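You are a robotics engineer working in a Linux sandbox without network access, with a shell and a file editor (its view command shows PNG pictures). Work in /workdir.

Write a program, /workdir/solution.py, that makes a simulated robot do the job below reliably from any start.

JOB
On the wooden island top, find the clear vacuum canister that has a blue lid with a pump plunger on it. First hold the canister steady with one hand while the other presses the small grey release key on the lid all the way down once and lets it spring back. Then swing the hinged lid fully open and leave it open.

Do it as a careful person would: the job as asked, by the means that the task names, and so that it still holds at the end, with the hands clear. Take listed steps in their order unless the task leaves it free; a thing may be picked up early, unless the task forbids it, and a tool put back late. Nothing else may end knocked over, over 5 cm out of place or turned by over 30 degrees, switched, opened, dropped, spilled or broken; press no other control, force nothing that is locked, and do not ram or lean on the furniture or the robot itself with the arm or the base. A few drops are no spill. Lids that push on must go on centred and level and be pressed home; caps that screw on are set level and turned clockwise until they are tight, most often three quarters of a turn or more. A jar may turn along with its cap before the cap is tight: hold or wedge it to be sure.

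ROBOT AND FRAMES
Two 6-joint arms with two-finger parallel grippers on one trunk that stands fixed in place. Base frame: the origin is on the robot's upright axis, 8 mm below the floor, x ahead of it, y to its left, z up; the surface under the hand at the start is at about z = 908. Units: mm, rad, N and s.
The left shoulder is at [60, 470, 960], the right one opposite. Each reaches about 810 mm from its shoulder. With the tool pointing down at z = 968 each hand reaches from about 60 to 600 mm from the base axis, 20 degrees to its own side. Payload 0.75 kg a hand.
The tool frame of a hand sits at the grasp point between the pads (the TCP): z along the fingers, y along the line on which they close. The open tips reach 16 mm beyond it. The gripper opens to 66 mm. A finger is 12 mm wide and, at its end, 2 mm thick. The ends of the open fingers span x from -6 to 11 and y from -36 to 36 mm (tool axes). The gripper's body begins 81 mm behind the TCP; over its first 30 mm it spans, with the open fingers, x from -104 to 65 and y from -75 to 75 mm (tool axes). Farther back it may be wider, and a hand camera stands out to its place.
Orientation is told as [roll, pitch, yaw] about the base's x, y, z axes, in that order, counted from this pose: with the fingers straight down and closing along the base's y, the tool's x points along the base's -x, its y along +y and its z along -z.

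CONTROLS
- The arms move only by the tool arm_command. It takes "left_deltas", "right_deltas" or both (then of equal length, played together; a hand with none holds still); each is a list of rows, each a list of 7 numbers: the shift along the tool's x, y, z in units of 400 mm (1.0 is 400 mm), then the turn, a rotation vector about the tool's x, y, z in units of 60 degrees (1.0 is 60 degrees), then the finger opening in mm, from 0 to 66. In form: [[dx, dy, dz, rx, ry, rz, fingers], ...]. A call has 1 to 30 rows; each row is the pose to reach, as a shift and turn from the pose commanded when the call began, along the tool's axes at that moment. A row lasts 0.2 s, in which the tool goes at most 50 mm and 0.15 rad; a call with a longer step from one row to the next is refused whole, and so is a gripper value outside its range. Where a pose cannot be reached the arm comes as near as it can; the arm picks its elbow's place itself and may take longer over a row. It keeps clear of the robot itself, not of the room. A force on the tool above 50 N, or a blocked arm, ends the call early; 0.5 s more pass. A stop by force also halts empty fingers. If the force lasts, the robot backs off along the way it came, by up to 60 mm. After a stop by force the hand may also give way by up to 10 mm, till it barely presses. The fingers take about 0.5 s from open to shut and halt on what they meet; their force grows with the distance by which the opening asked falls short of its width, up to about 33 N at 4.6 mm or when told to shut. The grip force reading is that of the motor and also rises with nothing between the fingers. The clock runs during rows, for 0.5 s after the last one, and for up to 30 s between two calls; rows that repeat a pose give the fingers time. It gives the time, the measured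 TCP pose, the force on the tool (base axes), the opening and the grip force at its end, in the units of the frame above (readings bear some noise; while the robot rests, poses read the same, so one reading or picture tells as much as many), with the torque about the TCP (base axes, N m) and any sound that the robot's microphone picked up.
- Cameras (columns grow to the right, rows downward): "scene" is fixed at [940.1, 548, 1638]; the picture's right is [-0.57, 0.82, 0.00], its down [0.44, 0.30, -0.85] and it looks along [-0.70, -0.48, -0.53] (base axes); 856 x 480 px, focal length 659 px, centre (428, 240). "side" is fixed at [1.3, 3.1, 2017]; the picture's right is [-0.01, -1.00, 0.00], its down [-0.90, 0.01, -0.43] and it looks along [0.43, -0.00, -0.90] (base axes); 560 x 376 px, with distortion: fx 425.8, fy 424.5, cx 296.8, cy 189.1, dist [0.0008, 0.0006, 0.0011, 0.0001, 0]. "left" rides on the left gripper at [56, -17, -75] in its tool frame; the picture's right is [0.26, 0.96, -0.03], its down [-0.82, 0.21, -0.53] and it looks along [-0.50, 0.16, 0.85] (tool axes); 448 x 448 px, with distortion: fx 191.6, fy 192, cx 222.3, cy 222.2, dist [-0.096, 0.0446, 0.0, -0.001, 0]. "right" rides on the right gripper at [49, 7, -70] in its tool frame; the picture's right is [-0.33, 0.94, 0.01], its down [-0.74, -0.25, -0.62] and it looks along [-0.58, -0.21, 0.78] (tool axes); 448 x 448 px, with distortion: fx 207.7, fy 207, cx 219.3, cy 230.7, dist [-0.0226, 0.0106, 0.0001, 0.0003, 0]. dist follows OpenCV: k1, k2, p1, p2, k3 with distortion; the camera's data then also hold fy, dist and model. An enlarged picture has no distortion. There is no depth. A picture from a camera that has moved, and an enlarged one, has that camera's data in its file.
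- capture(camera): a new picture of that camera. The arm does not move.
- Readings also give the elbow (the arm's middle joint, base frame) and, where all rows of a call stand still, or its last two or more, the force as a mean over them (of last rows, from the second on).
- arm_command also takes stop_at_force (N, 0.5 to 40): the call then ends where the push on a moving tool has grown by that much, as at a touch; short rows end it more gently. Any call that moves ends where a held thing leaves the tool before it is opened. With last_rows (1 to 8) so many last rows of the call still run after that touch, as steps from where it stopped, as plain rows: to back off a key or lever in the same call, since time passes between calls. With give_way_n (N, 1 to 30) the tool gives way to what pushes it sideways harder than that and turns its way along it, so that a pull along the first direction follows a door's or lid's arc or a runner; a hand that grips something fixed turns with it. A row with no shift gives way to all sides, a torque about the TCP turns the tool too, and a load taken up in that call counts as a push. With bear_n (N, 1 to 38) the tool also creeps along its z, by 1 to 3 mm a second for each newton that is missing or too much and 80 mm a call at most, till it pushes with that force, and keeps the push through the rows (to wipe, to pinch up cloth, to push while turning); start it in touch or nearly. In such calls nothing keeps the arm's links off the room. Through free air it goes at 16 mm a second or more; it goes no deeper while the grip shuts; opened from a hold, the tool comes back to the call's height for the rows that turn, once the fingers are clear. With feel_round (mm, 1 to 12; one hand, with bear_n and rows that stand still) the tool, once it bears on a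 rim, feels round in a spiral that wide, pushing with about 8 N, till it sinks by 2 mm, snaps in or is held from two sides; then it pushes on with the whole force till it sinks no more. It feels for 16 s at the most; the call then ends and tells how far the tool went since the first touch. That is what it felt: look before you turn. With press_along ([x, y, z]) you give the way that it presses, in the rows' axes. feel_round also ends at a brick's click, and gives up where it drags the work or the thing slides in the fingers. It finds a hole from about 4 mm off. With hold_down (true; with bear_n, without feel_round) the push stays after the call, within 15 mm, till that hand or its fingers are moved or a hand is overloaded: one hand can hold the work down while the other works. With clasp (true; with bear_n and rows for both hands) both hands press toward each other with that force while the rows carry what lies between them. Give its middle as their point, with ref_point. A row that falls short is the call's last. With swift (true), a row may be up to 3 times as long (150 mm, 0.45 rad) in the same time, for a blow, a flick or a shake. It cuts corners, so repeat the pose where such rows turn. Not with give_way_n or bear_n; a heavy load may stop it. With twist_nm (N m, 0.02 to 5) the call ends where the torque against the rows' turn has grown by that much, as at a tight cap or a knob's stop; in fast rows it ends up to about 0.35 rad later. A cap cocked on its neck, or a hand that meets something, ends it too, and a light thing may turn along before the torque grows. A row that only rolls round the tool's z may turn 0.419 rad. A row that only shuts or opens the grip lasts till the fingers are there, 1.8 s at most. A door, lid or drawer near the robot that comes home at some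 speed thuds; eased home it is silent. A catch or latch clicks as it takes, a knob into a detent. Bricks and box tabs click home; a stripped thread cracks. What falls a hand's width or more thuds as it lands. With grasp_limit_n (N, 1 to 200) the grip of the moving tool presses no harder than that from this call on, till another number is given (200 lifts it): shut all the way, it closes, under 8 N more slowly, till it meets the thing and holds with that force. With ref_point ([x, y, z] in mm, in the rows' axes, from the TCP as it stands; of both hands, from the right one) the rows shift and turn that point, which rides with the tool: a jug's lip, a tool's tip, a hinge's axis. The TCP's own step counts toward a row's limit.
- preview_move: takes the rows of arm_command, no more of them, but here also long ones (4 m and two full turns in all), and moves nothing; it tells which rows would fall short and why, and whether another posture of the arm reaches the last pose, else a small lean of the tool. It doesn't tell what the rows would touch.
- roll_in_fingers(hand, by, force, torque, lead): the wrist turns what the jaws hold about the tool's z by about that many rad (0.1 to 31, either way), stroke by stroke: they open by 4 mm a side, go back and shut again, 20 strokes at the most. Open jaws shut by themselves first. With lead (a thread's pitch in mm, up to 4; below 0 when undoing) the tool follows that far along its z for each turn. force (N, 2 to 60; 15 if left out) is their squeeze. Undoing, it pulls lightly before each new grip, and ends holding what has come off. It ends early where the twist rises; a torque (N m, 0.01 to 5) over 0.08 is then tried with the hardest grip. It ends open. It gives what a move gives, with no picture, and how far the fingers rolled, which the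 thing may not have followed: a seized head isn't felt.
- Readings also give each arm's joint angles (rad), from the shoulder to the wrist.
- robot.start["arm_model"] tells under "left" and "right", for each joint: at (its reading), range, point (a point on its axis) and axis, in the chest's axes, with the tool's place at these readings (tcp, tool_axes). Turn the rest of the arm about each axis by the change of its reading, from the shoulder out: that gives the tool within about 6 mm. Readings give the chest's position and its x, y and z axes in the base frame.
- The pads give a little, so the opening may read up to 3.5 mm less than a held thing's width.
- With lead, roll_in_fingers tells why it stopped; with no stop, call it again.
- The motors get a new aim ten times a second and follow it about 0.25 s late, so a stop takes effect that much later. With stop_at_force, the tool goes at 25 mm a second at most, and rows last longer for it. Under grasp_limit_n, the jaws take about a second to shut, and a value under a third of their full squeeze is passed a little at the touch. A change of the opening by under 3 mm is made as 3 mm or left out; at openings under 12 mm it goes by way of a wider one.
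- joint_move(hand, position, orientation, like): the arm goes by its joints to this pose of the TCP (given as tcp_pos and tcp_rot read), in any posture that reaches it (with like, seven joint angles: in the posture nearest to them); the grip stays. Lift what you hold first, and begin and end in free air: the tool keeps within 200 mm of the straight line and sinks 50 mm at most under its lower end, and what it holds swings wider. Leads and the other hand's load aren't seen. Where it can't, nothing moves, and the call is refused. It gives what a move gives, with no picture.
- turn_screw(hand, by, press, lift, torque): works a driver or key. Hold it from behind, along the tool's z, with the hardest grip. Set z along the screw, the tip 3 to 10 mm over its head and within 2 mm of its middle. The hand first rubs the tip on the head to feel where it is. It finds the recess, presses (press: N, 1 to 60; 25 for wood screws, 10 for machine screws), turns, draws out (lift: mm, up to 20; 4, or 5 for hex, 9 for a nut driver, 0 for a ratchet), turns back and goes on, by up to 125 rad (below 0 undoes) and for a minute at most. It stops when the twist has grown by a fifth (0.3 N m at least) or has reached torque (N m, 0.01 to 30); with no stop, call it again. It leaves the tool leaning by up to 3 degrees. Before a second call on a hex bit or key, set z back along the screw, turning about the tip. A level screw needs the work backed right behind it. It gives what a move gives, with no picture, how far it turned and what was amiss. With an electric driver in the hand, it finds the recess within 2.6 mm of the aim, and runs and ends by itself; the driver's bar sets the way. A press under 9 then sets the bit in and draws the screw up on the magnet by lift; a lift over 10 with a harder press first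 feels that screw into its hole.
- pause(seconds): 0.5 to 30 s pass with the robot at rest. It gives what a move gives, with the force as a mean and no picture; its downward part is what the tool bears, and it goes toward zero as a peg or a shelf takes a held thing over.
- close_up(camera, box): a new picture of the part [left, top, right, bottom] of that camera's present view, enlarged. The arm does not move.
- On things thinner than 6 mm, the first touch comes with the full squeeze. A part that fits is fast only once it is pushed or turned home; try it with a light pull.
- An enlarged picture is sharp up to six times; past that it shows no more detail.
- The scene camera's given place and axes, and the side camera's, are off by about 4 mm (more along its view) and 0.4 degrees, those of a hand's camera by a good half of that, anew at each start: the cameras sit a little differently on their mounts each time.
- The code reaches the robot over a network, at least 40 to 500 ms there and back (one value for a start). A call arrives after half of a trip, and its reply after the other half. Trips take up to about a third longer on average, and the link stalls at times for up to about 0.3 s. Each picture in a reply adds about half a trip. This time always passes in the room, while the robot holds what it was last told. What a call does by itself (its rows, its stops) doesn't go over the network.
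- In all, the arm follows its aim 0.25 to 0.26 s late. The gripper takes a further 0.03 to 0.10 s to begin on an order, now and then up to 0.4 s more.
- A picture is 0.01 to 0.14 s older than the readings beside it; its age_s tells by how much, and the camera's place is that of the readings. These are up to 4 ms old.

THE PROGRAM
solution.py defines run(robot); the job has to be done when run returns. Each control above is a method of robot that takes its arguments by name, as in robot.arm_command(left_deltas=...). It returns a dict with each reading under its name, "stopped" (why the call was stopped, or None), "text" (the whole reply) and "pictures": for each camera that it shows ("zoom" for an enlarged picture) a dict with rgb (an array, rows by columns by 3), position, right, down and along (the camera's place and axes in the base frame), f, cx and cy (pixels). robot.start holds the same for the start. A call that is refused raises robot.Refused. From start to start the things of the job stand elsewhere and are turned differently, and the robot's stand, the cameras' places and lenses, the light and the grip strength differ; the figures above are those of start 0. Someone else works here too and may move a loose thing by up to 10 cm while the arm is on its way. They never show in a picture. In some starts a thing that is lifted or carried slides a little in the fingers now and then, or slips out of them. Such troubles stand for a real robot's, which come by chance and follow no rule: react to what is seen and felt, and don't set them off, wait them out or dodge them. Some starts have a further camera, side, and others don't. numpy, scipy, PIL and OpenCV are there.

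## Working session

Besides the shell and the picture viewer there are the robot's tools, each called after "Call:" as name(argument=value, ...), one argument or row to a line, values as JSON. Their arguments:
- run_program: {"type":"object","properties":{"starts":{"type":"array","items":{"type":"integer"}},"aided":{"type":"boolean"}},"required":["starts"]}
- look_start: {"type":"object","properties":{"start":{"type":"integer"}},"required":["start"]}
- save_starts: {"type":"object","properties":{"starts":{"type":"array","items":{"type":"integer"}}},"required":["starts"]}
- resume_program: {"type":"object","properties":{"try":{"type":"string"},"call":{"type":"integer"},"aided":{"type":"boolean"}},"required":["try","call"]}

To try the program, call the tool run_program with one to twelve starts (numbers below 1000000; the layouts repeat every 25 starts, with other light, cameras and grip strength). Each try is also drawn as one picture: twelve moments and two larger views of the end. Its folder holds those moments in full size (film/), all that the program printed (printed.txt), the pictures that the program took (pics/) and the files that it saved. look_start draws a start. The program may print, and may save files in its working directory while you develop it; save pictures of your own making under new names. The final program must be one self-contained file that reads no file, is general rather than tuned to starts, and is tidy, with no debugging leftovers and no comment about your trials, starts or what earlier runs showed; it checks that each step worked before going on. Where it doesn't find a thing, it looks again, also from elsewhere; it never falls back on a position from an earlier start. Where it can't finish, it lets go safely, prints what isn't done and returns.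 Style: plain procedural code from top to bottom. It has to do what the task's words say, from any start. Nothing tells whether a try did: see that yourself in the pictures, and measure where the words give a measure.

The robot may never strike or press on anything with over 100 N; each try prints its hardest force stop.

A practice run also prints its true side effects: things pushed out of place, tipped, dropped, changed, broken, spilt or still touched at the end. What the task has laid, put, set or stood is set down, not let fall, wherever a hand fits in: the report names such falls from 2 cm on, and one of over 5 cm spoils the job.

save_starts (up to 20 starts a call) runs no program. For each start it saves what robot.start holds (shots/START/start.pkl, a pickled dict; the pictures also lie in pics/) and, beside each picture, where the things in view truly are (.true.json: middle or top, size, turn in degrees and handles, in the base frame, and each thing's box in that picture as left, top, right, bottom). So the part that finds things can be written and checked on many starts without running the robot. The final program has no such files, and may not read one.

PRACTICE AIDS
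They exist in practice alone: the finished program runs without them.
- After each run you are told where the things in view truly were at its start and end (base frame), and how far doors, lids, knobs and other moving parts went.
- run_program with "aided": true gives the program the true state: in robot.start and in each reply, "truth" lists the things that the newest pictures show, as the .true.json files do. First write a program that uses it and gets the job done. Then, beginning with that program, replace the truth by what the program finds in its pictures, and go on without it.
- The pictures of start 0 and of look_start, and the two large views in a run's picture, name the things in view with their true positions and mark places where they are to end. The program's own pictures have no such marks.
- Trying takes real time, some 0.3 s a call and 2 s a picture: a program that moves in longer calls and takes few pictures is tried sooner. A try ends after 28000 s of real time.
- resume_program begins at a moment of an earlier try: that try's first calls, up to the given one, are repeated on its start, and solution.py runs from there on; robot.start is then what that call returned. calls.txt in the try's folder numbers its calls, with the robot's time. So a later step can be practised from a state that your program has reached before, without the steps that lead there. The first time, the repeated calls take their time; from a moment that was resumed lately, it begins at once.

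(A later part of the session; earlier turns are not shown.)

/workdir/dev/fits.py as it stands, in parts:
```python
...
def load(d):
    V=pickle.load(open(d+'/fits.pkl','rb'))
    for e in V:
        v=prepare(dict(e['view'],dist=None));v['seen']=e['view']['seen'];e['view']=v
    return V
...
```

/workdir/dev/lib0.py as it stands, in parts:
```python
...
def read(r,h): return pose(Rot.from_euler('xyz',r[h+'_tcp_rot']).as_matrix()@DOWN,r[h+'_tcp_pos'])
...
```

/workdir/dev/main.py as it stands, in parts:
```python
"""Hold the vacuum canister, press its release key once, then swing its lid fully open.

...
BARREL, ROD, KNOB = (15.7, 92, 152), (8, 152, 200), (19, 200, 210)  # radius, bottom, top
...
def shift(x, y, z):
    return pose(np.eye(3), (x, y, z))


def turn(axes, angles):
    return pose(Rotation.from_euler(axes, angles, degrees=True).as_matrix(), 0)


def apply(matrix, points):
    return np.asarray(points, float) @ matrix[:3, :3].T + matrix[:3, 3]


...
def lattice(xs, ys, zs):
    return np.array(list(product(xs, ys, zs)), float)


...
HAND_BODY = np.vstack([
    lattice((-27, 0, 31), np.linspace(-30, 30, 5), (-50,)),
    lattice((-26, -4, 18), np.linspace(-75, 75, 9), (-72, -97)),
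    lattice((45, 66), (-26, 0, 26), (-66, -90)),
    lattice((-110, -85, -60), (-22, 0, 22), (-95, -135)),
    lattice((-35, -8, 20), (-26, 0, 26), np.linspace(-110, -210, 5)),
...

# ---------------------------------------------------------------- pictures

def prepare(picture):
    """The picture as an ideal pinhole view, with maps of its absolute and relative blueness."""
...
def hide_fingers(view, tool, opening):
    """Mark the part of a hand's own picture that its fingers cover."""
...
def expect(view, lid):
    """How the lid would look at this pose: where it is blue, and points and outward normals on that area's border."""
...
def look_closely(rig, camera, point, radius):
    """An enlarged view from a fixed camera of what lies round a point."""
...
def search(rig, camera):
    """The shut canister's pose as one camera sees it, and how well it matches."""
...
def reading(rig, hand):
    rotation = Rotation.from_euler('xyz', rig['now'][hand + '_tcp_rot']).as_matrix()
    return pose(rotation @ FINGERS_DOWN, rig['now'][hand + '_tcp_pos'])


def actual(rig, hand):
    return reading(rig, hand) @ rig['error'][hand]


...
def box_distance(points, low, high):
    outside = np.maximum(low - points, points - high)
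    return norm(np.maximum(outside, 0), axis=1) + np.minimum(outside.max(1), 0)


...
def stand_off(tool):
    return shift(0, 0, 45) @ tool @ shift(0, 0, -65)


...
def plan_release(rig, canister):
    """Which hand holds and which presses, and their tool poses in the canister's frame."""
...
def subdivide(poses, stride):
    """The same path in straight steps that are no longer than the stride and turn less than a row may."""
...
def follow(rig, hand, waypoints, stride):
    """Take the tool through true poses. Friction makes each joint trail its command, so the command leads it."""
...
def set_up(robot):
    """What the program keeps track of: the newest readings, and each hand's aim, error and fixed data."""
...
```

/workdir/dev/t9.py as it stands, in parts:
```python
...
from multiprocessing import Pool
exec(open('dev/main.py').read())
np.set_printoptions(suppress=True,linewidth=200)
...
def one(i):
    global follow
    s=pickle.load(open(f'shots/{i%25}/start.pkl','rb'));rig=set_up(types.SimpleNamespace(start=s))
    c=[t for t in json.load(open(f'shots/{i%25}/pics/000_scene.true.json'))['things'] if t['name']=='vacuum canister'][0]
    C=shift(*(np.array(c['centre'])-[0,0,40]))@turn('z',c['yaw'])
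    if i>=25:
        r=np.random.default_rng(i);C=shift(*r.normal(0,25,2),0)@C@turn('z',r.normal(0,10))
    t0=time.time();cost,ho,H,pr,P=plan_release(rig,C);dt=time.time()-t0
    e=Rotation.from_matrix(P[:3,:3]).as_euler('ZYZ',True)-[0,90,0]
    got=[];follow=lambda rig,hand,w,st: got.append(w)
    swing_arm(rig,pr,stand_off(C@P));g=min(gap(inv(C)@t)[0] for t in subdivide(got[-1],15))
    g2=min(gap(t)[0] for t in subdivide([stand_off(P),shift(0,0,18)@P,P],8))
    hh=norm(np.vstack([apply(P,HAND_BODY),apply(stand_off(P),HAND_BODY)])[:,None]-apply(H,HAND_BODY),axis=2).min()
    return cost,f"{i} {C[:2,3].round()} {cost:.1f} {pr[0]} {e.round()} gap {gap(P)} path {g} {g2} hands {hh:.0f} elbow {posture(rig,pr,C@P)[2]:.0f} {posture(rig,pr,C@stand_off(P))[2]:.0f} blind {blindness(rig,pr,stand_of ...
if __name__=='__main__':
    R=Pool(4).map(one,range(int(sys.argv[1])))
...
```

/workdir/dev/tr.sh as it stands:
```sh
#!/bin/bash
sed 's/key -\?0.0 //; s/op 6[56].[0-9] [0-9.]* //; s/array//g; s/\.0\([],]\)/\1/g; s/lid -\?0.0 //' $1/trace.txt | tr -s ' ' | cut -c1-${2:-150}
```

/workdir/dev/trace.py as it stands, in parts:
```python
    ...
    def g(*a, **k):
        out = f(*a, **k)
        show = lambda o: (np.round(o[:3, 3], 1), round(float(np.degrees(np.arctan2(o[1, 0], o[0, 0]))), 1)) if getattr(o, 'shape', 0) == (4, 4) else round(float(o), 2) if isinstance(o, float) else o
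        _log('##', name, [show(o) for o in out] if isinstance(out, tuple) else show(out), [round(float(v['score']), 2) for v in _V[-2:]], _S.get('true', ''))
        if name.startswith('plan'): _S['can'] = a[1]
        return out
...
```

```bash
cd /workdir && cat > dev/t10.py <<'E'
import json,pickle,types,time,sys
from multiprocessing import Pool
exec(open('dev/main.py').read())
np.set_printoptions(suppress=True,linewidth=200)
def fingers(op):
    i=op/2
    return np.vstack([lattice((-a,0,a+4),[s*y for s in(-1,1) for y in (i,i+b/2,i+b)],(z,)) for a,b,z in ((4,3,16),(10,9,0),(17,17,-19),(25,26,-38),(27,28,-50),(27,28,-62))])
def gp(b):
    p=np.column_stack([norm(b[:,:2],axis=1),b[:,2]])
    return round(min(box_distance(p,(-r,l),(r,h)).min() for r,l,h in (BARREL,ROD,KNOB)))
def one(i):
    s=pickle.load(open(f'shots/{i%25}/start.pkl','rb'));rig=set_up(types.SimpleNamespace(start=s))
    c=[t for t in json.load(open(f'shots/{i%25}/pics/000_scene.true.json'))['things'] if t['name']=='vacuum canister'][0]
    C=shift(*(np.array(c['centre'])-[0,0,40]))@turn('z',c['yaw'])
    if i>=25:
        r=np.random.default_rng(i);C=shift(*r.normal(0,25,2),0)@C@turn('z',r.normal(0,10))
    cost,ho,H,pr,P=plan_release(rig,C)
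    e=Rotation.from_matrix(P[:3,:3]).as_euler('ZYZ',True)-[0,90,0]
    vis=[];g=[]
    for op in (0,20,30,45,66):
        near=shift(0,0,18+op/2*abs(P[2,1]))@P
        v=prepare(s['pictures'][pr]);hide_fingers(v,reading(rig,pr),op)
        vis.append(len(expect(v,reading(rig,pr)@inv(near))[1]))
        g.append(min(gp(apply(t,fingers(op))) for t in subdivide([stand_off(P),near],8)))
    up=shift(0,0,8)@P;back=up@shift(0,0,-30)
    w=min(gp(apply(t,HAND_BODY)) for t in subdivide([up,back,shift(0,0,45)@back@shift(0,0,-35)],5))
    return f"{i} {cost:.1f} {pr[0]} {e.round()} body {gp(apply(P,HAND_BODY))} out {w} vis {vis} fgap {g}"
if __name__=='__main__':
    for l in Pool(4).map(one,range(int(sys.argv[1]))): print(l)
E
OMP_NUM_THREADS=1 python3 dev/t10.py 50; dev/tr.sh runs/026_start43 170 | grep -n -E "##|sight|clear" | tail -32 | head -24
```

```text
0 1.9 l [112.  55. -10.] body 41 out 47 vis [161, 196, 242, 262, 288] fgap [37, 35, 34, 34, 35]
1 1.7 l [128.  55.  10.] body 44 out 51 vis [172, 178, 221, 266, 282] fgap [38, 35, 34, 33, 34]
2 2.5 r [165.  45.  10.] body 60 out 66 vis [210, 251, 265, 277, 292] fgap [39, 37, 37, 37, 39]
3 2.3 r [172.  55.  10.] body 40 out 46 vis [135, 148, 216, 246, 275] fgap [37, 34, 33, 33, 34]
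4 1.5 l [128.  55.  10.] body 44 out 51 vis [166, 170, 218, 262, 282] fgap [38, 35, 34, 33, 34]
5 2.2 r [ 98.  45. 150.] body 44 out 44 vis [202, 229, 259, 280, 289] fgap [40, 37, 37, 37, 37]
6 2.1 l [ 90.  55. -10.] body 33 out 40 vis [131, 143, 162, 198, 238] fgap [36, 31, 29, 25, 21]
7 2.2 l [142.  45. -10.] body 64 out 69 vis [211, 240, 245, 268, 296] fgap [39, 39, 39, 40, 43]
8 1.8 l [128.  55.  90.] body 32 out 34 vis [185, 184, 211, 232, 255] fgap [45, 37, 33, 27, 19]
9 2.2 r [ 90.  45. 150.] body 40 out 40 vis [183, 213, 241, 269, 281] fgap [40, 36, 35, 33, 33]
10 1.9 l [112.  55. -10.] body 41 out 47 vis [180, 226, 251, 262, 287] fgap [37, 35, 34, 34, 35]
11 2.5 r [120.  55. -10.] body 43 out 49 vis [138, 136, 200, 232, 270] fgap [37, 36, 36, 37, 40]
12 4.5 r [ 53.  37. -30.] body 31 out 34 vis [104, 127, 148, 172, 200] fgap [26, 21, 19, 15, 9]
13 3.7 r [ 60.  37. -30.] body 38 out 41 vis [151, 116, 151, 166, 192] fgap [31, 26, 23, 19, 14]
14 4.4 l [-135.   37.   10.] body 36 out 39 vis [178, 155, 147, 147, 184] fgap [32, 24, 21, 16, 8]
15 2.2 r [ 90.  45. 130.] body 36 out 36 vis [158, 166, 216, 250, 270] fgap [40, 39, 39, 40, 42]
16 1.2 l [128.  55.  10.] body 44 out 51 vis [173, 202, 231, 260, 283] fgap [38, 35, 34, 33, 34]
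17 2.9 r [ 75.  45. 150.] body 30 out 30 vis [132, 165, 189, 215, 229] fgap [37, 33, 31, 27, 24]
18 17.2 l [-105.   30.  170.] body 24 out 25 vis [82, 82, 111, 148, 202] fgap [22, 13, 9, 4, -5]
19 3.0 l [75. 45. 10.] body 37 out 36 vis [206, 201, 222, 225, 247] fgap [40, 32, 28, 21, 12]
20 1.7 r [113.  55. -30.] body 40 out 47 vis [158, 193, 209, 260, 287] fgap [38, 38, 39, 41, 45]
21 4.2 r [ 60.  45. -50.] body 25 out 32 vis [102, 162, 180, 182, 185] fgap [30, 28, 27, 26, 23]
22 2.6 r [165.  55.  10.] body 43 out 49 vis [145, 189, 241, 271, 280] fgap [37, 36, 36, 36, 38]
23 2.2 l [128.  55.  70.] body 32 out 34 vis [178, 205, 219, 236, 257] fgap [46, 38, 33, 27, 18]
24 1.9 l [135.  55. -10.] body 46 out 52 vis [144, 192, 217, 260, 279] fgap [38, 38, 39, 41, 46]
25 1.8 l [112.  55. -10.] body 41 out 47 vis [161, 196, 242, 262, 288] fgap [37, 35, 34, 34, 35]
26 2.2 l [ 97.  45. -10.] body 52 out 57 vis [185, 182, 231, 261, 265] fgap [39, 33, 31, 28, 27]
27 2.6 r [157.  45. -70.] body 52 out 53 vis [201, 207, 215, 233, 242] fgap [46, 39, 35, 30, 24]
28 2.3 r [172.  55.  10.] body 40 out 46 vis [135, 148, 216, 246, 275] fgap [37, 34, 33, 33, 34]
29 1.5 l [128.  55.  10.] body 44 out 51 vis [166, 170, 218, 262, 282] fgap [38, 35, 34, 33, 34]
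30 2.7 r [ 97.  45. -30.] body 52 out 58 vis [164, 186, 212, 228, 236] fgap [37, 35, 35, 34, 35]
31 2.1 l [ 90.  55. -10.] body 33 out 40 vis [131, 143, 162, 198, 238] fgap [36, 31, 29, 25, 21]
32 2.2 l [142.  45. -10.] body 64 out 69 vis [211, 240, 245, 268, 296] fgap [39, 39, 39, 40, 43]
33 1.9 l [120.  45.  10.] body 63 out 62 vis [240, 236, 261, 273, 302] fgap [40, 35, 34, 32, 32]
34 2.7 r [ 90.  45. -30.] body 48 out 53 vis [164, 189, 211, 217, 231] fgap [37, 33, 32, 31, 31]
35 2.2 l [ 97.  55. -10.] body 35 out 42 vis [195, 218, 221, 242, 279] fgap [37, 32, 30, 28, 26]
36 2.3 r [135.  55. -10.] body 46 out 52 vis [148, 159, 226, 257, 279] fgap [38, 38, 39, 41, 46]
37 3.9 r [ 60.  37. 150.] body 31 out 31 vis [131, 166, 199, 219, 219] fgap [33, 28, 25, 21, 16]
38 3.9 r [ 60.  37. -30.] body 38 out 41 vis [151, 116, 151, 166, 192] fgap [31, 26, 23, 19, 14]
39 4.3 l [-135.   45.   10.] body 30 out 35 vis [177, 151, 138, 146, 179] fgap [30, 22, 18, 13, 6]
40 2.1 r [ 90.  45. 130.] body 36 out 36 vis [158, 166, 216, 250, 270] fgap [40, 39, 39, 40, 42]
41 1.2 l [128.  55.  10.] body 44 out 51 vis [173, 202, 231, 260, 283] fgap [38, 35, 34, 33, 34]
42 3.2 r [ 75.  45. 150.] body 30 out 30 vis [132, 165, 189, 215, 229] fgap [37, 33, 31, 27, 24]
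43 33.5 l [-98.  30. 170.] body 17 out 17 vis [118, 95, 116, 140, 205] fgap [16, 6, 2, -2, -13]
44 3.2 l [75. 45. 10.] body 37 out 36 vis [206, 201, 222, 225, 247] fgap [40, 32, 28, 21, 12]
45 1.7 r [113.  55. -30.] body 40 out 47 vis [158, 193, 209, 260, 287] fgap [38, 38, 39, 41, 45]
46 4.1 r [ 60.  45. -50.] body 25 out 32 vis [102, 162, 180, 182, 185] fgap [30, 28, 27, 26, 23]
47 2.1 l [105.  45. -30.] body 56 out 61 vis [150, 192, 205, 248, 287] fgap [38, 37, 37, 38, 40]
48 2.1 l [135.  55.  10.] body 45 out 51 vis [134, 195, 213, 265, 281] fgap [38, 36, 36, 36, 38]
49 1.7 l [135.  55. -10.] body 46 out 52 vis [144, 192, 217, 260, 279] fgap [38, 38, 39, 41, 46]
133:267.6 r swing_<clear_ 24 [-381.8 -640.8 228.9] [-367.2 -577. 231.5] F [10 -1 8] [529, 207, 935] 13.0 0 
134:## measure_lid [(([521.2, 202.4, 912.4]), 13.0), -0.48] [0.82, 0.98] ('true', -0, [529, 207, 935], 13, 0)
135:## plan_release [20.81, 'right', (([-78.7, -47. , 78. ]), -64.7), 'left', (([ 53.6, -27.4, 106.8]), -85.6)] [0.82, 0.98] ('true', -0, [529, 207, 935], 13, 0)
138: sight right 28 0.9 E [-13.7 1.5 21.5] [ 0.9 -1.8 -7.3]
141: sight right 29 0.86 E [-14. 0.8 21.6] [ 1.1 -2.1 -7.1]
155: sight left 30 0.94 E [-10.5 1.4 26.1] [-1.2 3.3 -2.8]
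158: sight left 31 0 E [-12.4 0.1 25.3] [-1.2 3.3 -2.8]
159:315.5 l clear_ 6 [ 64. 9.5 195. ] F [-25 2 -10] op 0.0 26.5 [529, 207, 935] 13.0 0 
160:320.7 l swing_<clear_ 22 [-245.3 86.6 301.1] F [ 12 -13 15] op 0.0 25.8 [529, 207, 935] 13.0 0 
161:322.7 r rise<clear_ 6 [-84.2 -40.5 50.4] [-46.3 -41.3 104.4] F [ -8 -16 -6] [529, 207, 935] 13.0 0 
162:324.5 r rise<clear_ 5 [-84.8 -40.9 62. ] [-46.4 -41. 115.7] F [ -5 -10 -7] [529, 207, 935] 13.0 0 
163:326.5 r clear_ 6 [-130.7 -74. 131.9] [-92. -73.7 185.4] F [13 22 1] [529, 207, 935] 13.0 0 
164:332.1 r swing_<clear_ 24 [-377.8 -642.8 226.7] [-363.1 -578.5 229.8] F [12 -1 8] [529, 207, 935] 13.0 0 
165:## measure_lid [(([521.2, 202.3, 912.2]), 13.0), -0.47] [0.81, 0.98] ('true', -0, [529, 207, 935], 13, 0)
166:## plan_release [21.24, 'right', (([-78.7, -47. , 78. ]), -64.7), 'left', (([ 45.1, -27.3, 109.5]), -2.6)] [0.81, 0.98] ('true', -0, [529, 207, 935], 13, 0)
169: sight right 34 0.87 E [-13. 1.4 20.5] [ 1. -2. -7.1]
171: sight right 35 0.86 E [-14.2 -0.2 22.2] [ 1. -1.6 -7.1]
183: sight left 36 0.93 E [-7.9 -0.5 28.5] [-2.9 -2.5 -3.2]
185: sight left 37 0.92 E [-5.5 -1.5 27.5] [-3.7 -1.8 -4.3]
202:396.1 l rise<clear_ 5 [ 45.4 -39.3 98.4] F [-24 4 0] op 0.0 26.1 [527, 209, 935] 14.0 0 
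203:397.7 l rise<clear_ 4 [ 45. -37. 102.] F [-26 6 -13] op 0.0 26.5 [526, 211, 937] 15.0 1 
204:401.4 l clear_ 6 [ 58.9 11.9 192.3] F [-30 3 -12] op 0.0 26.1 [550, 247, 935] 37.0 0 
205:408.1 l swing_<clear_ 30 [-244.1 82.5 298.4] F [ 12 -14 16] op 0.0 26.0 [539, 246, 935] 39.0 0 
206:410.2 r rise<clear_ 6 [-86. -41.3 41.9] [-47.5 -40.9 95.5] F [-3 -6 -8] [539, 246, 935] 39.0 0 
```

```bash
cd /workdir && ls runs/026_start43/film; dev/tr.sh runs/026_start43 170 | sed -n 183,205p; python3 - <<'E'
import glob,re,numpy as np
D=[]
for f in glob.glob('runs/02[2-6]_start*/trace.txt'):
    L=[l for l in open(f) if 'sight' in l[:9] or l.startswith('## plan')]
    for k,l in enumerate(L):
        if 'plan_release' in l and len(L)>k+4 and all('sight' in x for x in L[k+1:k+5]):
            e=[np.array(re.search(r'E \[(.*?)\]',x).group(1).split(),float) for x in L[k+3:k+5]]
            print(f.split('/')[1],(e[1]-e[0]).round(1),[x.split()[3] for x in L[k+3:k+5]])
E
```

```text
00_0s.png
01_24s.png
02_43s.png
03_70s.png
04_101s.png
05_121s.png
06_164s.png
07_196s.png
08_244s.png
09_312s.png
10_373s.png
11_456s.png
 sight left 36 0.93 E [-7.9 -0.5 28.5] [-2.9 -2.5 -3.2]
376.7 l settle<come_n 9 [ 44.1 -38.3 118.4] F [7 0 7] op 0.0 25.5 [529, 207, 935] 13.0 0 
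 sight left 37 0.92 E [-5.5 -1.5 27.5] [-3.7 -1.8 -4.3]
378.1 l settle<come_n 1 [ 45.6 -39.7 117.6] F [-26 7 -5] op 0.0 25.6 [529, 207, 935] 13.0 0 
379.0 l lower<touch_ 1 [ 45.6 -41. 114.7] F [12 -2 6] op 0.0 25.9 [529, 207, 935] 13.0 0 
380.0 l lower<touch_ 1 [ 44.9 -40.7 106.6] F [22 -5 4] op 0.0 26.0 [529, 207, 935] 13.0 0 
381.0 l lower<touch_ 1 [ 44.7 -40.4 103.2] F [23 -6 4] op 0.0 26.0 [529, 207, 935] 13.0 0 
382.1 l lower<touch_ 1 [ 44.9 -40.1 103.9] F [ 7 -2 4] op 0.0 25.3 [529, 207, 935] 13.0 0 
383.1 l lower<touch_ 1 [ 44.5 -39.9 98.7] F [13 -3 7] op 0.0 26.4 key 0.9 [529, 207, 935] 13.0 0 
384.1 l lower<touch_ 1 [ 44.7 -40.1 98.4] F [ 4 -1 5] op 0.0 25.7 key 1.0 [529, 207, 935] 13.0 0 
385.1 l lower<touch_ 1 [ 44.5 -40.3 96. ] F [15 -4 9] op 0.0 25.9 key 3.0 [529, 207, 935] 13.0 0 {'heard': 'click'}
386.1 l lower<touch_ 1 [ 44.5 -40.3 95.9] F [11 -3 10] op 0.0 25.4 key 3.0 [529, 207, 935] 13.0 0 
387.2 l lower<touch_ 1 [ 44.8 -40.6 95.6] F [13 -2 13] op 0.0 25.9 key 3.0 [529, 207, 935] 13.0 0 
388.2 l lower<touch_ 1 [ 45.3 -40.7 95.7] F [14 -2 13] op 0.0 25.7 key 3.0 [529, 207, 935] 13.0 0 
389.7 l lower<touch_ 1 [ 45.5 -40.7 95.4] F [19 -4 16] op 0.0 26.0 key 3.0 [529, 207, 935] 13.0 0 
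390.7 l bear_d<press_ 1 [ 45.9 -41.4 95.3] F [16 -2 16] op 0.0 25.5 key 3.0 [529, 207, 935] 13.0 0 
391.7 l bear_d<press_ 1 [ 45.7 -41.3 94.2] F [16 -2 18] op 0.0 26.2 key 3.0 [529, 207, 935] 13.0 0 
392.7 l bear_d<press_ 1 [ 45.4 -41.1 94.1] F [14 -1 21] op 0.0 26.7 key 3.0 [529, 207, 935] 13.0 0 
393.7 l bear_d<press_ 1 [ 45.3 -41. 94. ] F [15 0 21] op 0.0 26.4 key 3.0 [529, 207, 935] 13.0 0 
396.1 l rise<clear_ 5 [ 45.4 -39.3 98.4] F [-24 4 0] op 0.0 26.1 [527, 209, 935] 14.0 0 
397.7 l rise<clear_ 4 [ 45. -37. 102.] F [-26 6 -13] op 0.0 26.5 [526, 211, 937] 15.0 1 
401.4 l clear_ 6 [ 58.9 11.9 192.3] F [-30 3 -12] op 0.0 26.1 [550, 247, 935] 37.0 0 
408.1 l swing_<clear_ 30 [-244.1 82.5 298.4] F [ 12 -14 16] op 0.0 26.0 [539, 246, 935] 39.0 0 
025_start12 [ 0.5 -6.1  6.6] ['0.89', '0.69']
025_start26 [-1.6  1.3  3. ] ['0.93', '0.88']
026_start13 [-1.8 -2.1 -1.7] ['0.81', '0.74']
026_start18 [0.8 4.5 5.4] ['0.91', '0.87']
025_start14 [ 0.9 -1.8  4.1] ['0.91', '0.82']
025_start5 [-3.6  0.2 -2.1] ['0.88', '0.88']
025_start16 [0.9 4.3 4.5] ['0.83', '0.79']
026_start20 [ 3.2 -5.2 -1.1] ['0.88', '0.93']
026_start43 [-1.4 -1.4 -0.5] ['0.93', '0.0']
026_start43 [-1.3 -1.4 -0.5] ['0.93', '0']
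026_start43 [-1.6 -1.1 -0.7] ['0.93', '0']
026_start43 [-1.3 -1.8 -0.6] ['0.92', '0']
026_start43 [-1.9 -1.3 -0.8] ['0.94', '0']
026_start43 [ 2.4 -1.  -1. ] ['0.93', '0.92']
025_start20 [ 3.2 -3.2  2.3] ['0.89', '0.92']
025_start24 [-0.6  1.5  1.9] ['0.92', '0.89']
```

```bash
cd /workdir && grep -n -E " (39[0-9]|40[0-9])\.[0-9]" runs/026_start43/calls.txt | cut -c1-200 | head -12; head -3 runs/026_start43/calls.txt | cut -c1-200; ls runs/026_start43
```

```text
201:201 390.7 s arm_command
202:202 391.7 s arm_command
203:203 392.7 s arm_command
204:204 393.7 s arm_command
205:205 396.1 s arm_command
206:206 397.7 s arm_command
207:207 401.4 s arm_command
208:208 408.1 s arm_command
1 0.2 s capture
2 0.7 s close_up
3 1.1 s capture
calls.txt
film
film.png
fits.pkl
pics
printed.txt
solution.py
trace.txt
```

```bash
cd /workdir && cp dev/main.py solution.py && cat >> solution.py <<'E'


def run(robot):
    np.set_printoptions(suppress=True, precision=1)
    for c in ('scene', 'side', 'left', 'right'): robot.start['pictures'].update(robot.capture(camera=c)['pictures'])
    robot.start.setdefault('arm_model', {'left': {'point': [0, [60, 470, 0]]}, 'right': {'point': [0, [60, -470, 0]]}})
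    rig = set_up(robot)
    rig['opening']['left'] = 0
    ims = []
    for k in range(4):
        ims.append(np.vstack([cv2.resize(look_closely(rig, c, np.array([540, 220, 1040]), 170)['rgb'], (520, 320)) for c in ('scene', 'side')]))
        t = {x['name']: x for x in rig['now'].get('truth') or []}.get('vacuum canister', {})
        print(k, rig['now']['right_opening'], rig['now']['right_ft_force'], rig['now']['left_ft_force'], t.get('centre'), t.get('yaw'), t.get('tilt'))
        follow(rig, 'left', [actual(rig, 'left') @ shift(0, 0, -15)], 10)
    cv2.imwrite('seq.png', np.hstack(ims[:3])[:, :, ::-1])
E
```

```text
(no output)
```

Call:
resume_program(
  try="026_start43",
  call=206,
  aided=true,
)

```text
start 43: the program crashed; ended at 410 s after 16 calls; force stops 0; side effects: vacuum box was pushed out of place; vacuum box release is still touched; vacuum box lid was not taken as far as it goes; picture: runs/027_start43/film.png
truly, at the start (base frame, mm): vacuum canister middle [529.0, 207.0, 935.0], turned 13.0 degrees; vacuum release key middle [586.0, 179.0, 990.0], slid to -0.0 (shut 0.0, open 3.0); vacuum canister lid middle [530.0, 201.0, 983.0], turned to -0.0 degrees (shut 0.0, open 100.0); vacuum pump plunger middle [529.0, 207.0, 1082.0], slid to -0.0 (shut 0.0, open 40.0)
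truly, at the end (base frame, mm): vacuum canister middle [536.0, 242.0, 951.0], turned 35.0 degrees; vacuum release key middle [589.0, 231.0, 1015.0], slid to -0.0 (shut 0.0, open 3.0); vacuum canister lid middle [531.0, 231.0, 997.0], turned to 0.0 degrees (shut 0.0, open 100.0); vacuum pump plunger middle [510.0, 223.0, 1094.0], slid to -0.0 (shut 0.0, open 40.0); whey protein pouch middle [819.0, 309.0, 998.0], turned 176.0 degrees; berry collagen pouch middle [860.0, 221.0, 998.0], turned -179.0 degrees; peach electrolytes pouch middle [862.0, 147.0, 994.0], turned 179.0 degrees; vanilla protein pouch middle [888.0, 85.0, 1001.0], turned 179.0 degrees; daily greens pouch middle [891.0, 19.0, 999.0], turned 179.0 degrees; toy car key ring middle [948.0, 353.0, 909.0], turned -21.0 degrees; powder scoop middle [729.0, -198.0, 903.0], turned -78.0 degrees; deodorant cap middle [1010.0, 289.0, 989.0], turned -68.0 degrees; deodorant stick middle [1010.0, 289.0, 945.0], turned -68.0 degrees; cocoa protein pouch middle [904.0, -54.0, 1000.0], turned 179.0 degrees
truly, parts that move: vacuum release key slides from 0 (shut) to 3 (open) mm: -0 at the start, -0 to 3 on the way, -0 at the end; vacuum canister lid turns from 0 (shut) to 100 (open) degrees: -0 at the start, -0 to -0 on the way, 0 at the end; vacuum pump plunger slides from 0 (shut) to 40 (open) mm: -0 at the start, -0 to -0 on the way, -0 at the end; island left drawer slides from 0 (shut) to 300 (open) mm: 0 at the start, 0 to 0 on the way, 0 at the end
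0 43.5 [-2.8, -4.5, 7.2] [-25.7, 5.8, -11.6] [526.0, 211.0, 937.0] 15.0 1
1 40.5 [-0.2, -0.8, 8.0] [-16.0, -1.1, -13.8] [525.0, 214.0, 941.0] 17.0 5
2 40.0 [1.0, -0.7, 7.9] [-15.1, -2.1, -16.9] [525.0, 219.0, 942.0] 21.0 6
3 31.1 [8.6, 12.1, 11.0] [-10.4, -2.1, -17.3] [529.0, 229.0, 946.0] 28.0 9
Traceback (most recent call last):
  File "solution.py", line 814, in run
    follow(rig, 'left', [actual(rig, 'left') @ shift(0, 0, -15)], 10)
    ~~~~~~^^^^^^^^^^^^^^^^^^^^^^^^^^^^^^^^^^^^^^^^^^^^^^^^^^^^^^^^^^^
  File "solution.py", line 541, in follow
    send(rig, hand, [inv(commands[first]) @ command for command in commands[first + 1:first + 31]])
    ~~~~^^^^^^^^^^^^^^^^^^^^^^^^^^^^^^^^^^^^^^^^^^^^^^^^^^^^^^^^^^^^^^^^^^^^^^^^^^^^^^^^^^^^^^^^^^^
  File "solution.py", line 517, in send
    require(not rig['now']['stopped'], rig['now']['stopped'])
    ~~~~~~~^^^^^^^^^^^^^^^^^^^^^^^^^^^^^^^^^^^^^^^^^^^^^^^^^^
  File "solution.py", line 35, in require
    raise RuntimeError(trouble)
RuntimeError: stopped in row 2 (right hand): the held thing left the tool; the commanded pose is now the measured one
```

```bash
cd /workdir && ls runs/027_start43/pics | grep png; python3 - <<'E'
import cv2,glob,numpy as np
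f=sorted(glob.glob('runs/027_start43/pics/*zoom.png'))
im=[cv2.resize(cv2.imread(x),(700,440)) for x in f]
cv2.imwrite('pics/h.png',np.vstack([np.hstack([im[0],im[1]]),np.hstack([im[6],im[7]])]))
E
```

```text
244_scene.png
245_side.png
246_left.png
247_right.png
248_zoom.png
249_zoom.png
251_zoom.png
252_zoom.png
254_zoom.png
255_zoom.png
257_zoom.png
258_zoom.png
```

View /workdir/pics/h.png

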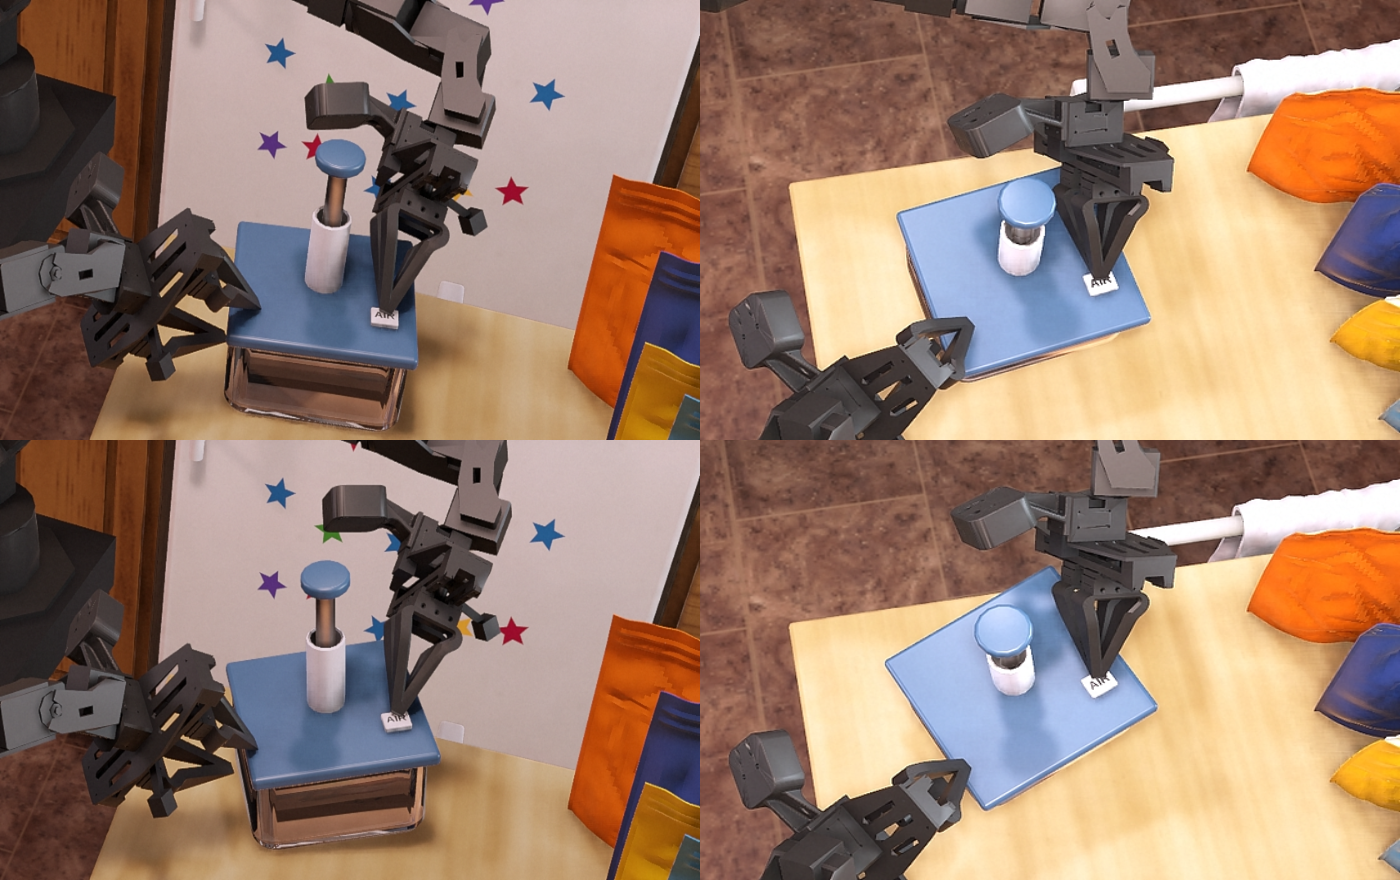

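```bash
cd /workdir && cp dev/main.py solution.py && cat >> solution.py <<'E'


def run(robot):
    np.set_printoptions(suppress=True, precision=1)
    for c in ('scene', 'side', 'left', 'right'): robot.start['pictures'].update(robot.capture(camera=c)['pictures'])
    robot.start.setdefault('arm_model', {'left': {'point': [0, [60, 470, 0]]}, 'right': {'point': [0, [60, -470, 0]]}})
    rig = set_up(robot)
    rig['opening']['left'] = 0
    ims = []
    for k in range(3):
        T = {x['name']: x for x in rig['now'].get('truth') or []}; t = T.get('vacuum canister', {})
        key = np.array(T['vacuum release key']['centre'], float)
        row = [look_closely(rig, c, key, 40)['rgb'] for c in ('scene', 'side')]
        rig['robot'].start['pictures']['right'] = robot.capture(camera='right')['pictures']['right']
        row.append(look_closely(rig, 'right', key - [-14, 0, 22], 70)['rgb'])
        ims.append(np.hstack([cv2.resize(x, (480, 320)) for x in row]))
        print(k, rig['now']['left_opening'], rig['now']['right_opening'], rig['now']['left_ft_force'], t.get('centre'), t.get('yaw'), t.get('tilt'), T['vacuum release key'].get('now'))
        if k == 1: rig['opening']['left'] = 8
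        follow(rig, 'left', [actual(rig, 'left') @ shift(0, 0, -15)], 10)
    cv2.imwrite('seq.png', np.vstack(ims[:3])[:, :, ::-1])
E
```

```text
(no output)
```

Call:
resume_program(
  try="026_start43",
  call=206,
  aided=true,
)

```text
start 43: the program ran to its end; ended at 409 s after 19 calls; force stops 0; side effects: vacuum box lid is still touched; vacuum box release is still touched; vacuum box lid was not taken as far as it goes; picture: runs/028_start43/film.png
truly, at the start (base frame, mm): vacuum canister middle [529.0, 207.0, 935.0], turned 13.0 degrees; vacuum release key middle [586.0, 179.0, 990.0], slid to -0.0 (shut 0.0, open 3.0); vacuum canister lid middle [530.0, 201.0, 983.0], turned to -0.0 degrees (shut 0.0, open 100.0); vacuum pump plunger middle [529.0, 207.0, 1082.0], slid to -0.0 (shut 0.0, open 40.0)
truly, at the end (base frame, mm): vacuum canister middle [522.0, 226.0, 943.0], turned 26.0 degrees; vacuum release key middle [579.0, 210.0, 1003.0], slid to -0.0 (shut 0.0, open 3.0); vacuum canister lid middle [520.0, 219.0, 991.0], turned to 0.0 degrees (shut 0.0, open 100.0); vacuum pump plunger middle [508.0, 220.0, 1089.0], slid to -0.0 (shut 0.0, open 40.0); whey protein pouch middle [819.0, 309.0, 998.0], turned 176.0 degrees; berry collagen pouch middle [860.0, 221.0, 998.0], turned -179.0 degrees; peach electrolytes pouch middle [862.0, 147.0, 994.0], turned 179.0 degrees; vanilla protein pouch middle [888.0, 85.0, 1001.0], turned 179.0 degrees; daily greens pouch middle [891.0, 19.0, 999.0], turned 179.0 degrees; toy car key ring middle [948.0, 353.0, 909.0], turned -21.0 degrees; powder scoop middle [729.0, -198.0, 903.0], turned -78.0 degrees; cocoa protein pouch middle [904.0, -54.0, 1000.0], turned 179.0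 degrees; deodorant cap middle [1010.0, 289.0, 989.0], turned -68.0 degrees; deodorant stick middle [1010.0, 289.0, 945.0], turned -68.0 degrees
truly, parts that move: vacuum release key slides from 0 (shut) to 3 (open) mm: -0 at the start, -0 to -0 on the way, -0 at the end; vacuum canister lid turns from 0 (shut) to 100 (open) degrees: -0 at the start, -0 to -0 on the way, 0 at the end; vacuum pump plunger slides from 0 (shut) to 40 (open) mm: -0 at the start, -0 to -0 on the way, -0 at the end
0 0.0 43.5 [-25.7, 5.8, -11.6] [526.0, 211.0, 937.0] 15.0 1 -0.0
1 0.0 39.8 [-5.6, -3.2, -10.9] [526.0, 214.0, 940.0] 17.0 4 -0.0
2 8.7 36.7 [-15.2, -3.6, -16.7] [521.0, 219.0, 941.0] 21.0 5 -0.0
```

View /workdir/runs/028_start43/seq.png

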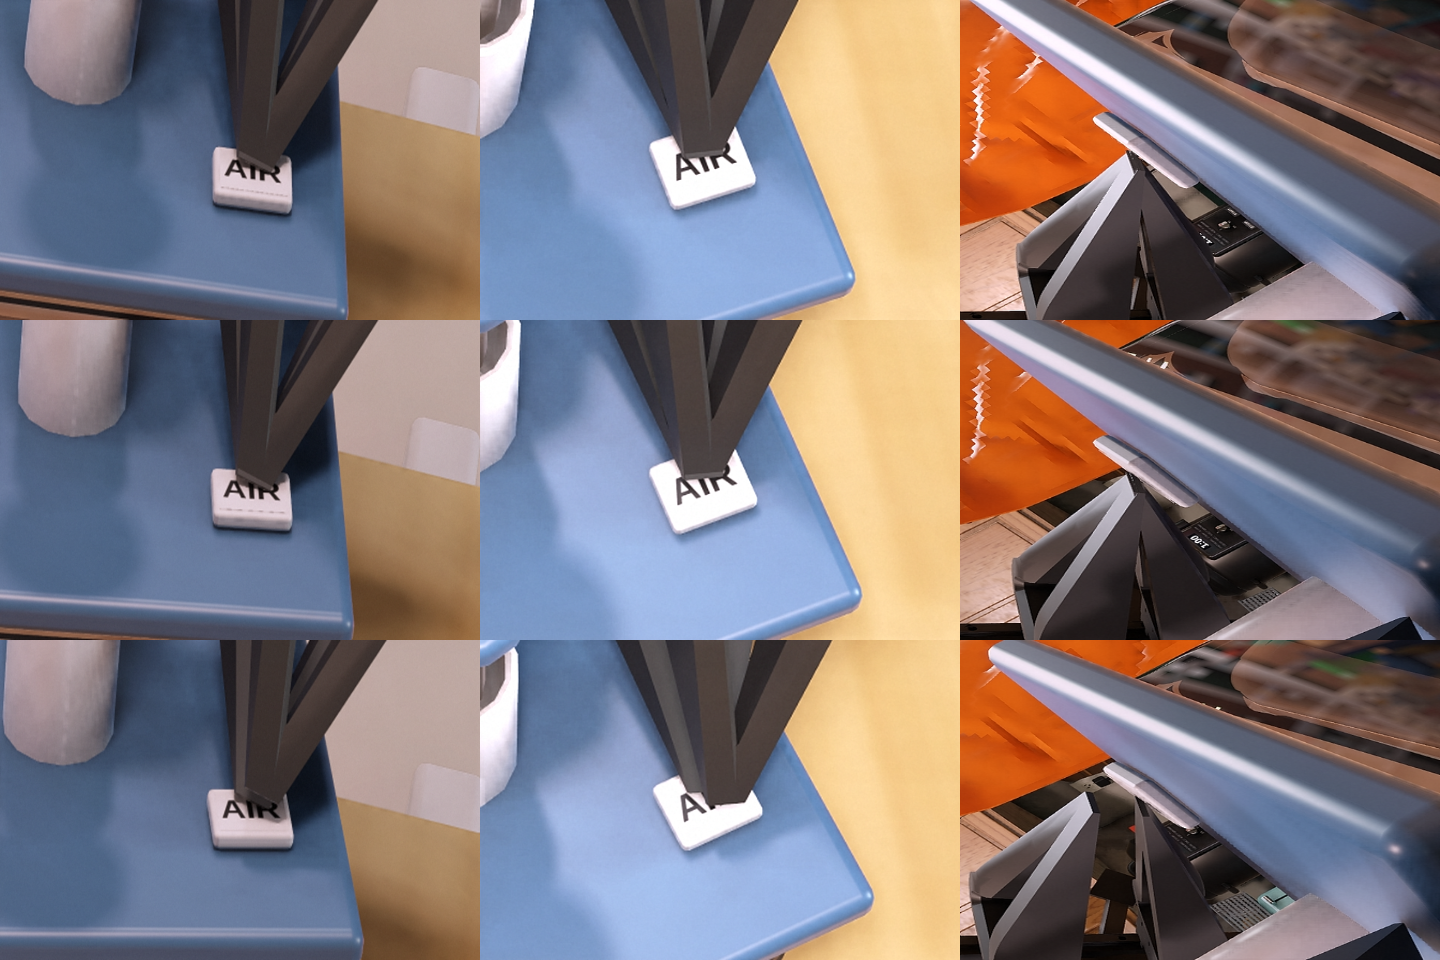

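```bash
cd /workdir && cat > dev/pk.py <<'E'
import glob,re,sys,numpy as np
for f in sorted(sum((glob.glob(a+'/trace.txt') for a in sys.argv[1:]),[])):
    L=open(f).read().split('\n'); out=[];seen=False;yaw=''
    for l in L:
        if 'plan_release' in l and not seen: yaw=re.findall(r'array\(\[(.*?)\]\)',l)[-1].replace(' ','')
        m=re.search(r'^\S+ ([lr]) (\S+) \d+ \[(.*?)\].* F \[(.*?)\].* key (\S+) lid',l)
        if not m or m.group(5)=='None': continue
        k=float(m.group(5));z=float(m.group(3).split()[2]);F=int(m.group(4).split()[2])
        if k>0.1:
            if not seen: out.append(f'({prev})')
            seen=True; out.append(f"{'' if k>2.95 else str(k)+'/'}{z-90:.1f}/{F}{'c' if 'click' in l else ''}")
        elif seen: break
        prev=F
    print(f.split('/')[1].replace('start',''),yaw,' '.join(out))
E
python3 dev/pk.py runs/02[0-6]_start*
```

```text
020_12 43.3,-43.2,114. (10) 0.2/11.4/12 0.4/11.2/13 0.6/10.8/15 0.8/10.5/16 0.9/10.2/16 1.1/9.9/19 1.3/9.5/20 1.5/9.2/22 1.7/8.8/23 2.0/8.6/24c 2.2/8.3/25 2.5/7.5/28 2.8/7.0/30 6.8/31 6.6/32 6.4/36 6.3/37 5.7/38 1.5/8.6/12 0.2/10.5/2
020_14 50.7,-28.9,111.8 (6) 0.3/9.9/11 0.7/9.3/14 1.0/8.9/15 1.3/8.7/17 1.5/8.4/18 1.8/7.8/20c 2.3/7.3/22 2.6/6.9/24 6.3/27 6.1/29 5.9/32 5.8/32 5.6/35 5.5/36 1.2/8.2/8
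020_15 45.8,-46.1,114. (7) 0.2/9.7/7 0.7/9.0/9 1.5/8.5/11 1.5/8.1/12 2.3/7.6/13c 6.8/16 6.9/17 6.8/21 6.9/23 6.9/24 7.0/27 1.1/8.7/1
020_18 48.2,-30.3,112.7 (7) 0.6/13.0/8 0.7/12.7/8 1.2/12.0/11 2.1/10.9/15c 2.3/10.7/16 2.8/10.0/19 9.6/20 9.5/21 9.5/24
021_16 50.,-38.3,115.5 (9) 1.0/5.6/16 0.8/5.8/14 1.2/5.3/17 1.6/4.8/21 1.9/4.5/23c 2.5/4.0/27 3.5/30 3.2/33 3.4/36
021_19 57.5,-46.5,112.7 (7) 0.4/8.9/7 1.3/7.8/9 1.9/7.1/9c 5.9/10 5.8/12 6.0/14 5.7/16 5.6/18 5.7/20 5.6/20 2.1/7.0/-3
021_20 47.1,-44.4,114.8 (8) 1.4/14.8/10 12.9/13c 12.8/15 12.8/16 12.7/18 12.7/19 12.6/22 12.5/23 12.5/24 12.4/27 0.6/16.1/-1
021_22 49.4,-38.4,115.5 (6) 0.5/10.1/10 0.4/10.0/13 0.8/9.7/16 0.9/9.6/16 1.1/9.3/18 1.4/9.0/20 1.8/8.6/24 2.2/8.4/24c 2.6/7.9/28 2.8/7.6/30 7.4/35 7.5/35 7.5/37 7.4/40 7.5/42 1.1/9.5/6
021_23 60.3,-42.,112.3 (6) 0.2/8.8/8 0.7/8.1/8 2.9/5.6/9c 5.5/12 5.4/13 5.3/15 5.2/16 5.2/17 5.2/18 5.1/20
021_24 60.3,-42.,112.3 (6) 0.2/10.4/8 1.3/9.0/10 1.6/8.6/11 1.8/8.5/12c 2.0/8.2/13 2.5/7.8/15 2.8/7.4/17 7.0/18 7.2/18
021_26 49.4,-42.7,115.4 (6) 2.5/7.2/8c 6.4/13 6.4/14 6.2/17 6.2/18 6.0/20 6.0/16 6.0/23 5.9/24 5.9/25 0.8/8.8/-6
021_39 49.8,-30.1,112.7 (7) 0.9/6.6/9 1.3/6.1/11 2.0/5.2/12c 2.6/4.2/13 3.9/17 3.7/18 3.5/19 3.1/23 3.1/23 1.4/5.7/-1
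021_43 58.,-30.7,110.9 (6) 0.4/6.2/8 1.2/5.3/10 3.1/12c 3.0/13 2.8/17 2.7/20 2.6/20 2.6/22 2.6/24 0.2/6.7/-4
021_46 40.6,-43.2,112.7 (11) 0.5/9.4/13 0.7/9.2/15 0.8/8.9/15 0.7/8.8/15 1.1/8.2/17 1.4/7.6/20 1.7/7.2/21 1.9/7.0/23c 2.3/6.4/24 2.6/5.8/27 2.9/5.5/28 5.3/30 5.1/33 5.0/35 4.9/37 4.7/38 4.5/42 1.6/6.7/11 0.3/8.8/2
022_26  
025_12 41.5,-44.,113. (10) 0.4/10.3/11 0.4/10.2/13 0.9/9.6/14 1.0/9.3/16 1.2/9.0/18 1.4/8.5/18 1.6/8.4/20 1.9/7.5/22c 2.2/7.0/23 2.5/6.7/26 2.7/6.3/27 2.9/6.0/29 5.7/31 5.5/32 5.1/34 4.9/35 1.6/7.3/13
025_14 54.4,-33.5,113.8 (10) 0.3/12.1/11 0.5/11.9/14 0.8/11.7/15 1.2/11.0/18 1.8/10.4/19 1.9/10.0/20c 2.5/9.4/24 2.5/9.2/24 8.6/26 8.5/28 8.3/30 8.2/32 8.0/35 7.9/36 2.3/9.4/14 0.7/11.6/5
025_16 52.6,-40.9,115.4 (12) 0.8/9.5/14 1.1/9.0/16 1.5/8.4/20 1.9/8.1/22c 2.3/7.9/24 2.7/7.4/26 6.8/30 6.9/33
025_20 47.3,-44.5,114.8 (8) 1.9/13.9/10c 12.9/13 12.8/14 12.7/16 12.7/18 12.6/20 12.4/21 12.3/23 12.4/26 12.4/28 0.7/15.8/-2
025_24 50.6,-42.7,115.4 (7) 0.7/8.6/11 2.1/6.7/13c 2.4/6.4/15 2.7/6.1/15 5.9/17 5.9/18 6.0/20 6.1/21
025_26 49.5,-42.7,115.4 (7) 2.5/7.7/4c 2.6/7.5/10 6.7/16 6.6/18 6.6/18 6.5/20 6.1/21 6.0/24 6.2/26
025_43 53.6,-27.4,106.8 
025_5 50.6,-50.4,109.7 (7) 1.6/8.6/7 2.8/7.6/8c 7.1/10 6.9/13 7.0/13 7.0/14 6.9/16 6.9/17 6.9/19 6.9/21 0.8/9.6/-3
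026_13 42.1,-45.1,113. (9) 0.3/14.1/10 0.5/14.0/12 1.2/13.2/13 1.5/13.0/15 1.6/12.8/15 2.2/12.0/18c 2.4/11.8/20 2.4/12.3/21 11.3/25 11.4/26 11.5/28 11.5/30 11.6/32 1.8/12.7/8
026_18 53.6,-27.4,106.8 (5) 0.2/16.8/4
026_20 47.3,-44.5,114.8 (8) 1.8/15.3/11 2.9/14.3/12c 14.1/15 13.7/16 13.6/17 13.6/19 13.5/23 13.5/24 13.2/28
026_43 45.1,-27.3,109.5 (4) 0.9/8.7/7 1.0/8.4/5 6.0/9c 5.9/10 5.6/13 5.7/13 5.4/16 5.3/16 4.2/18 4.1/21 4.0/21
```

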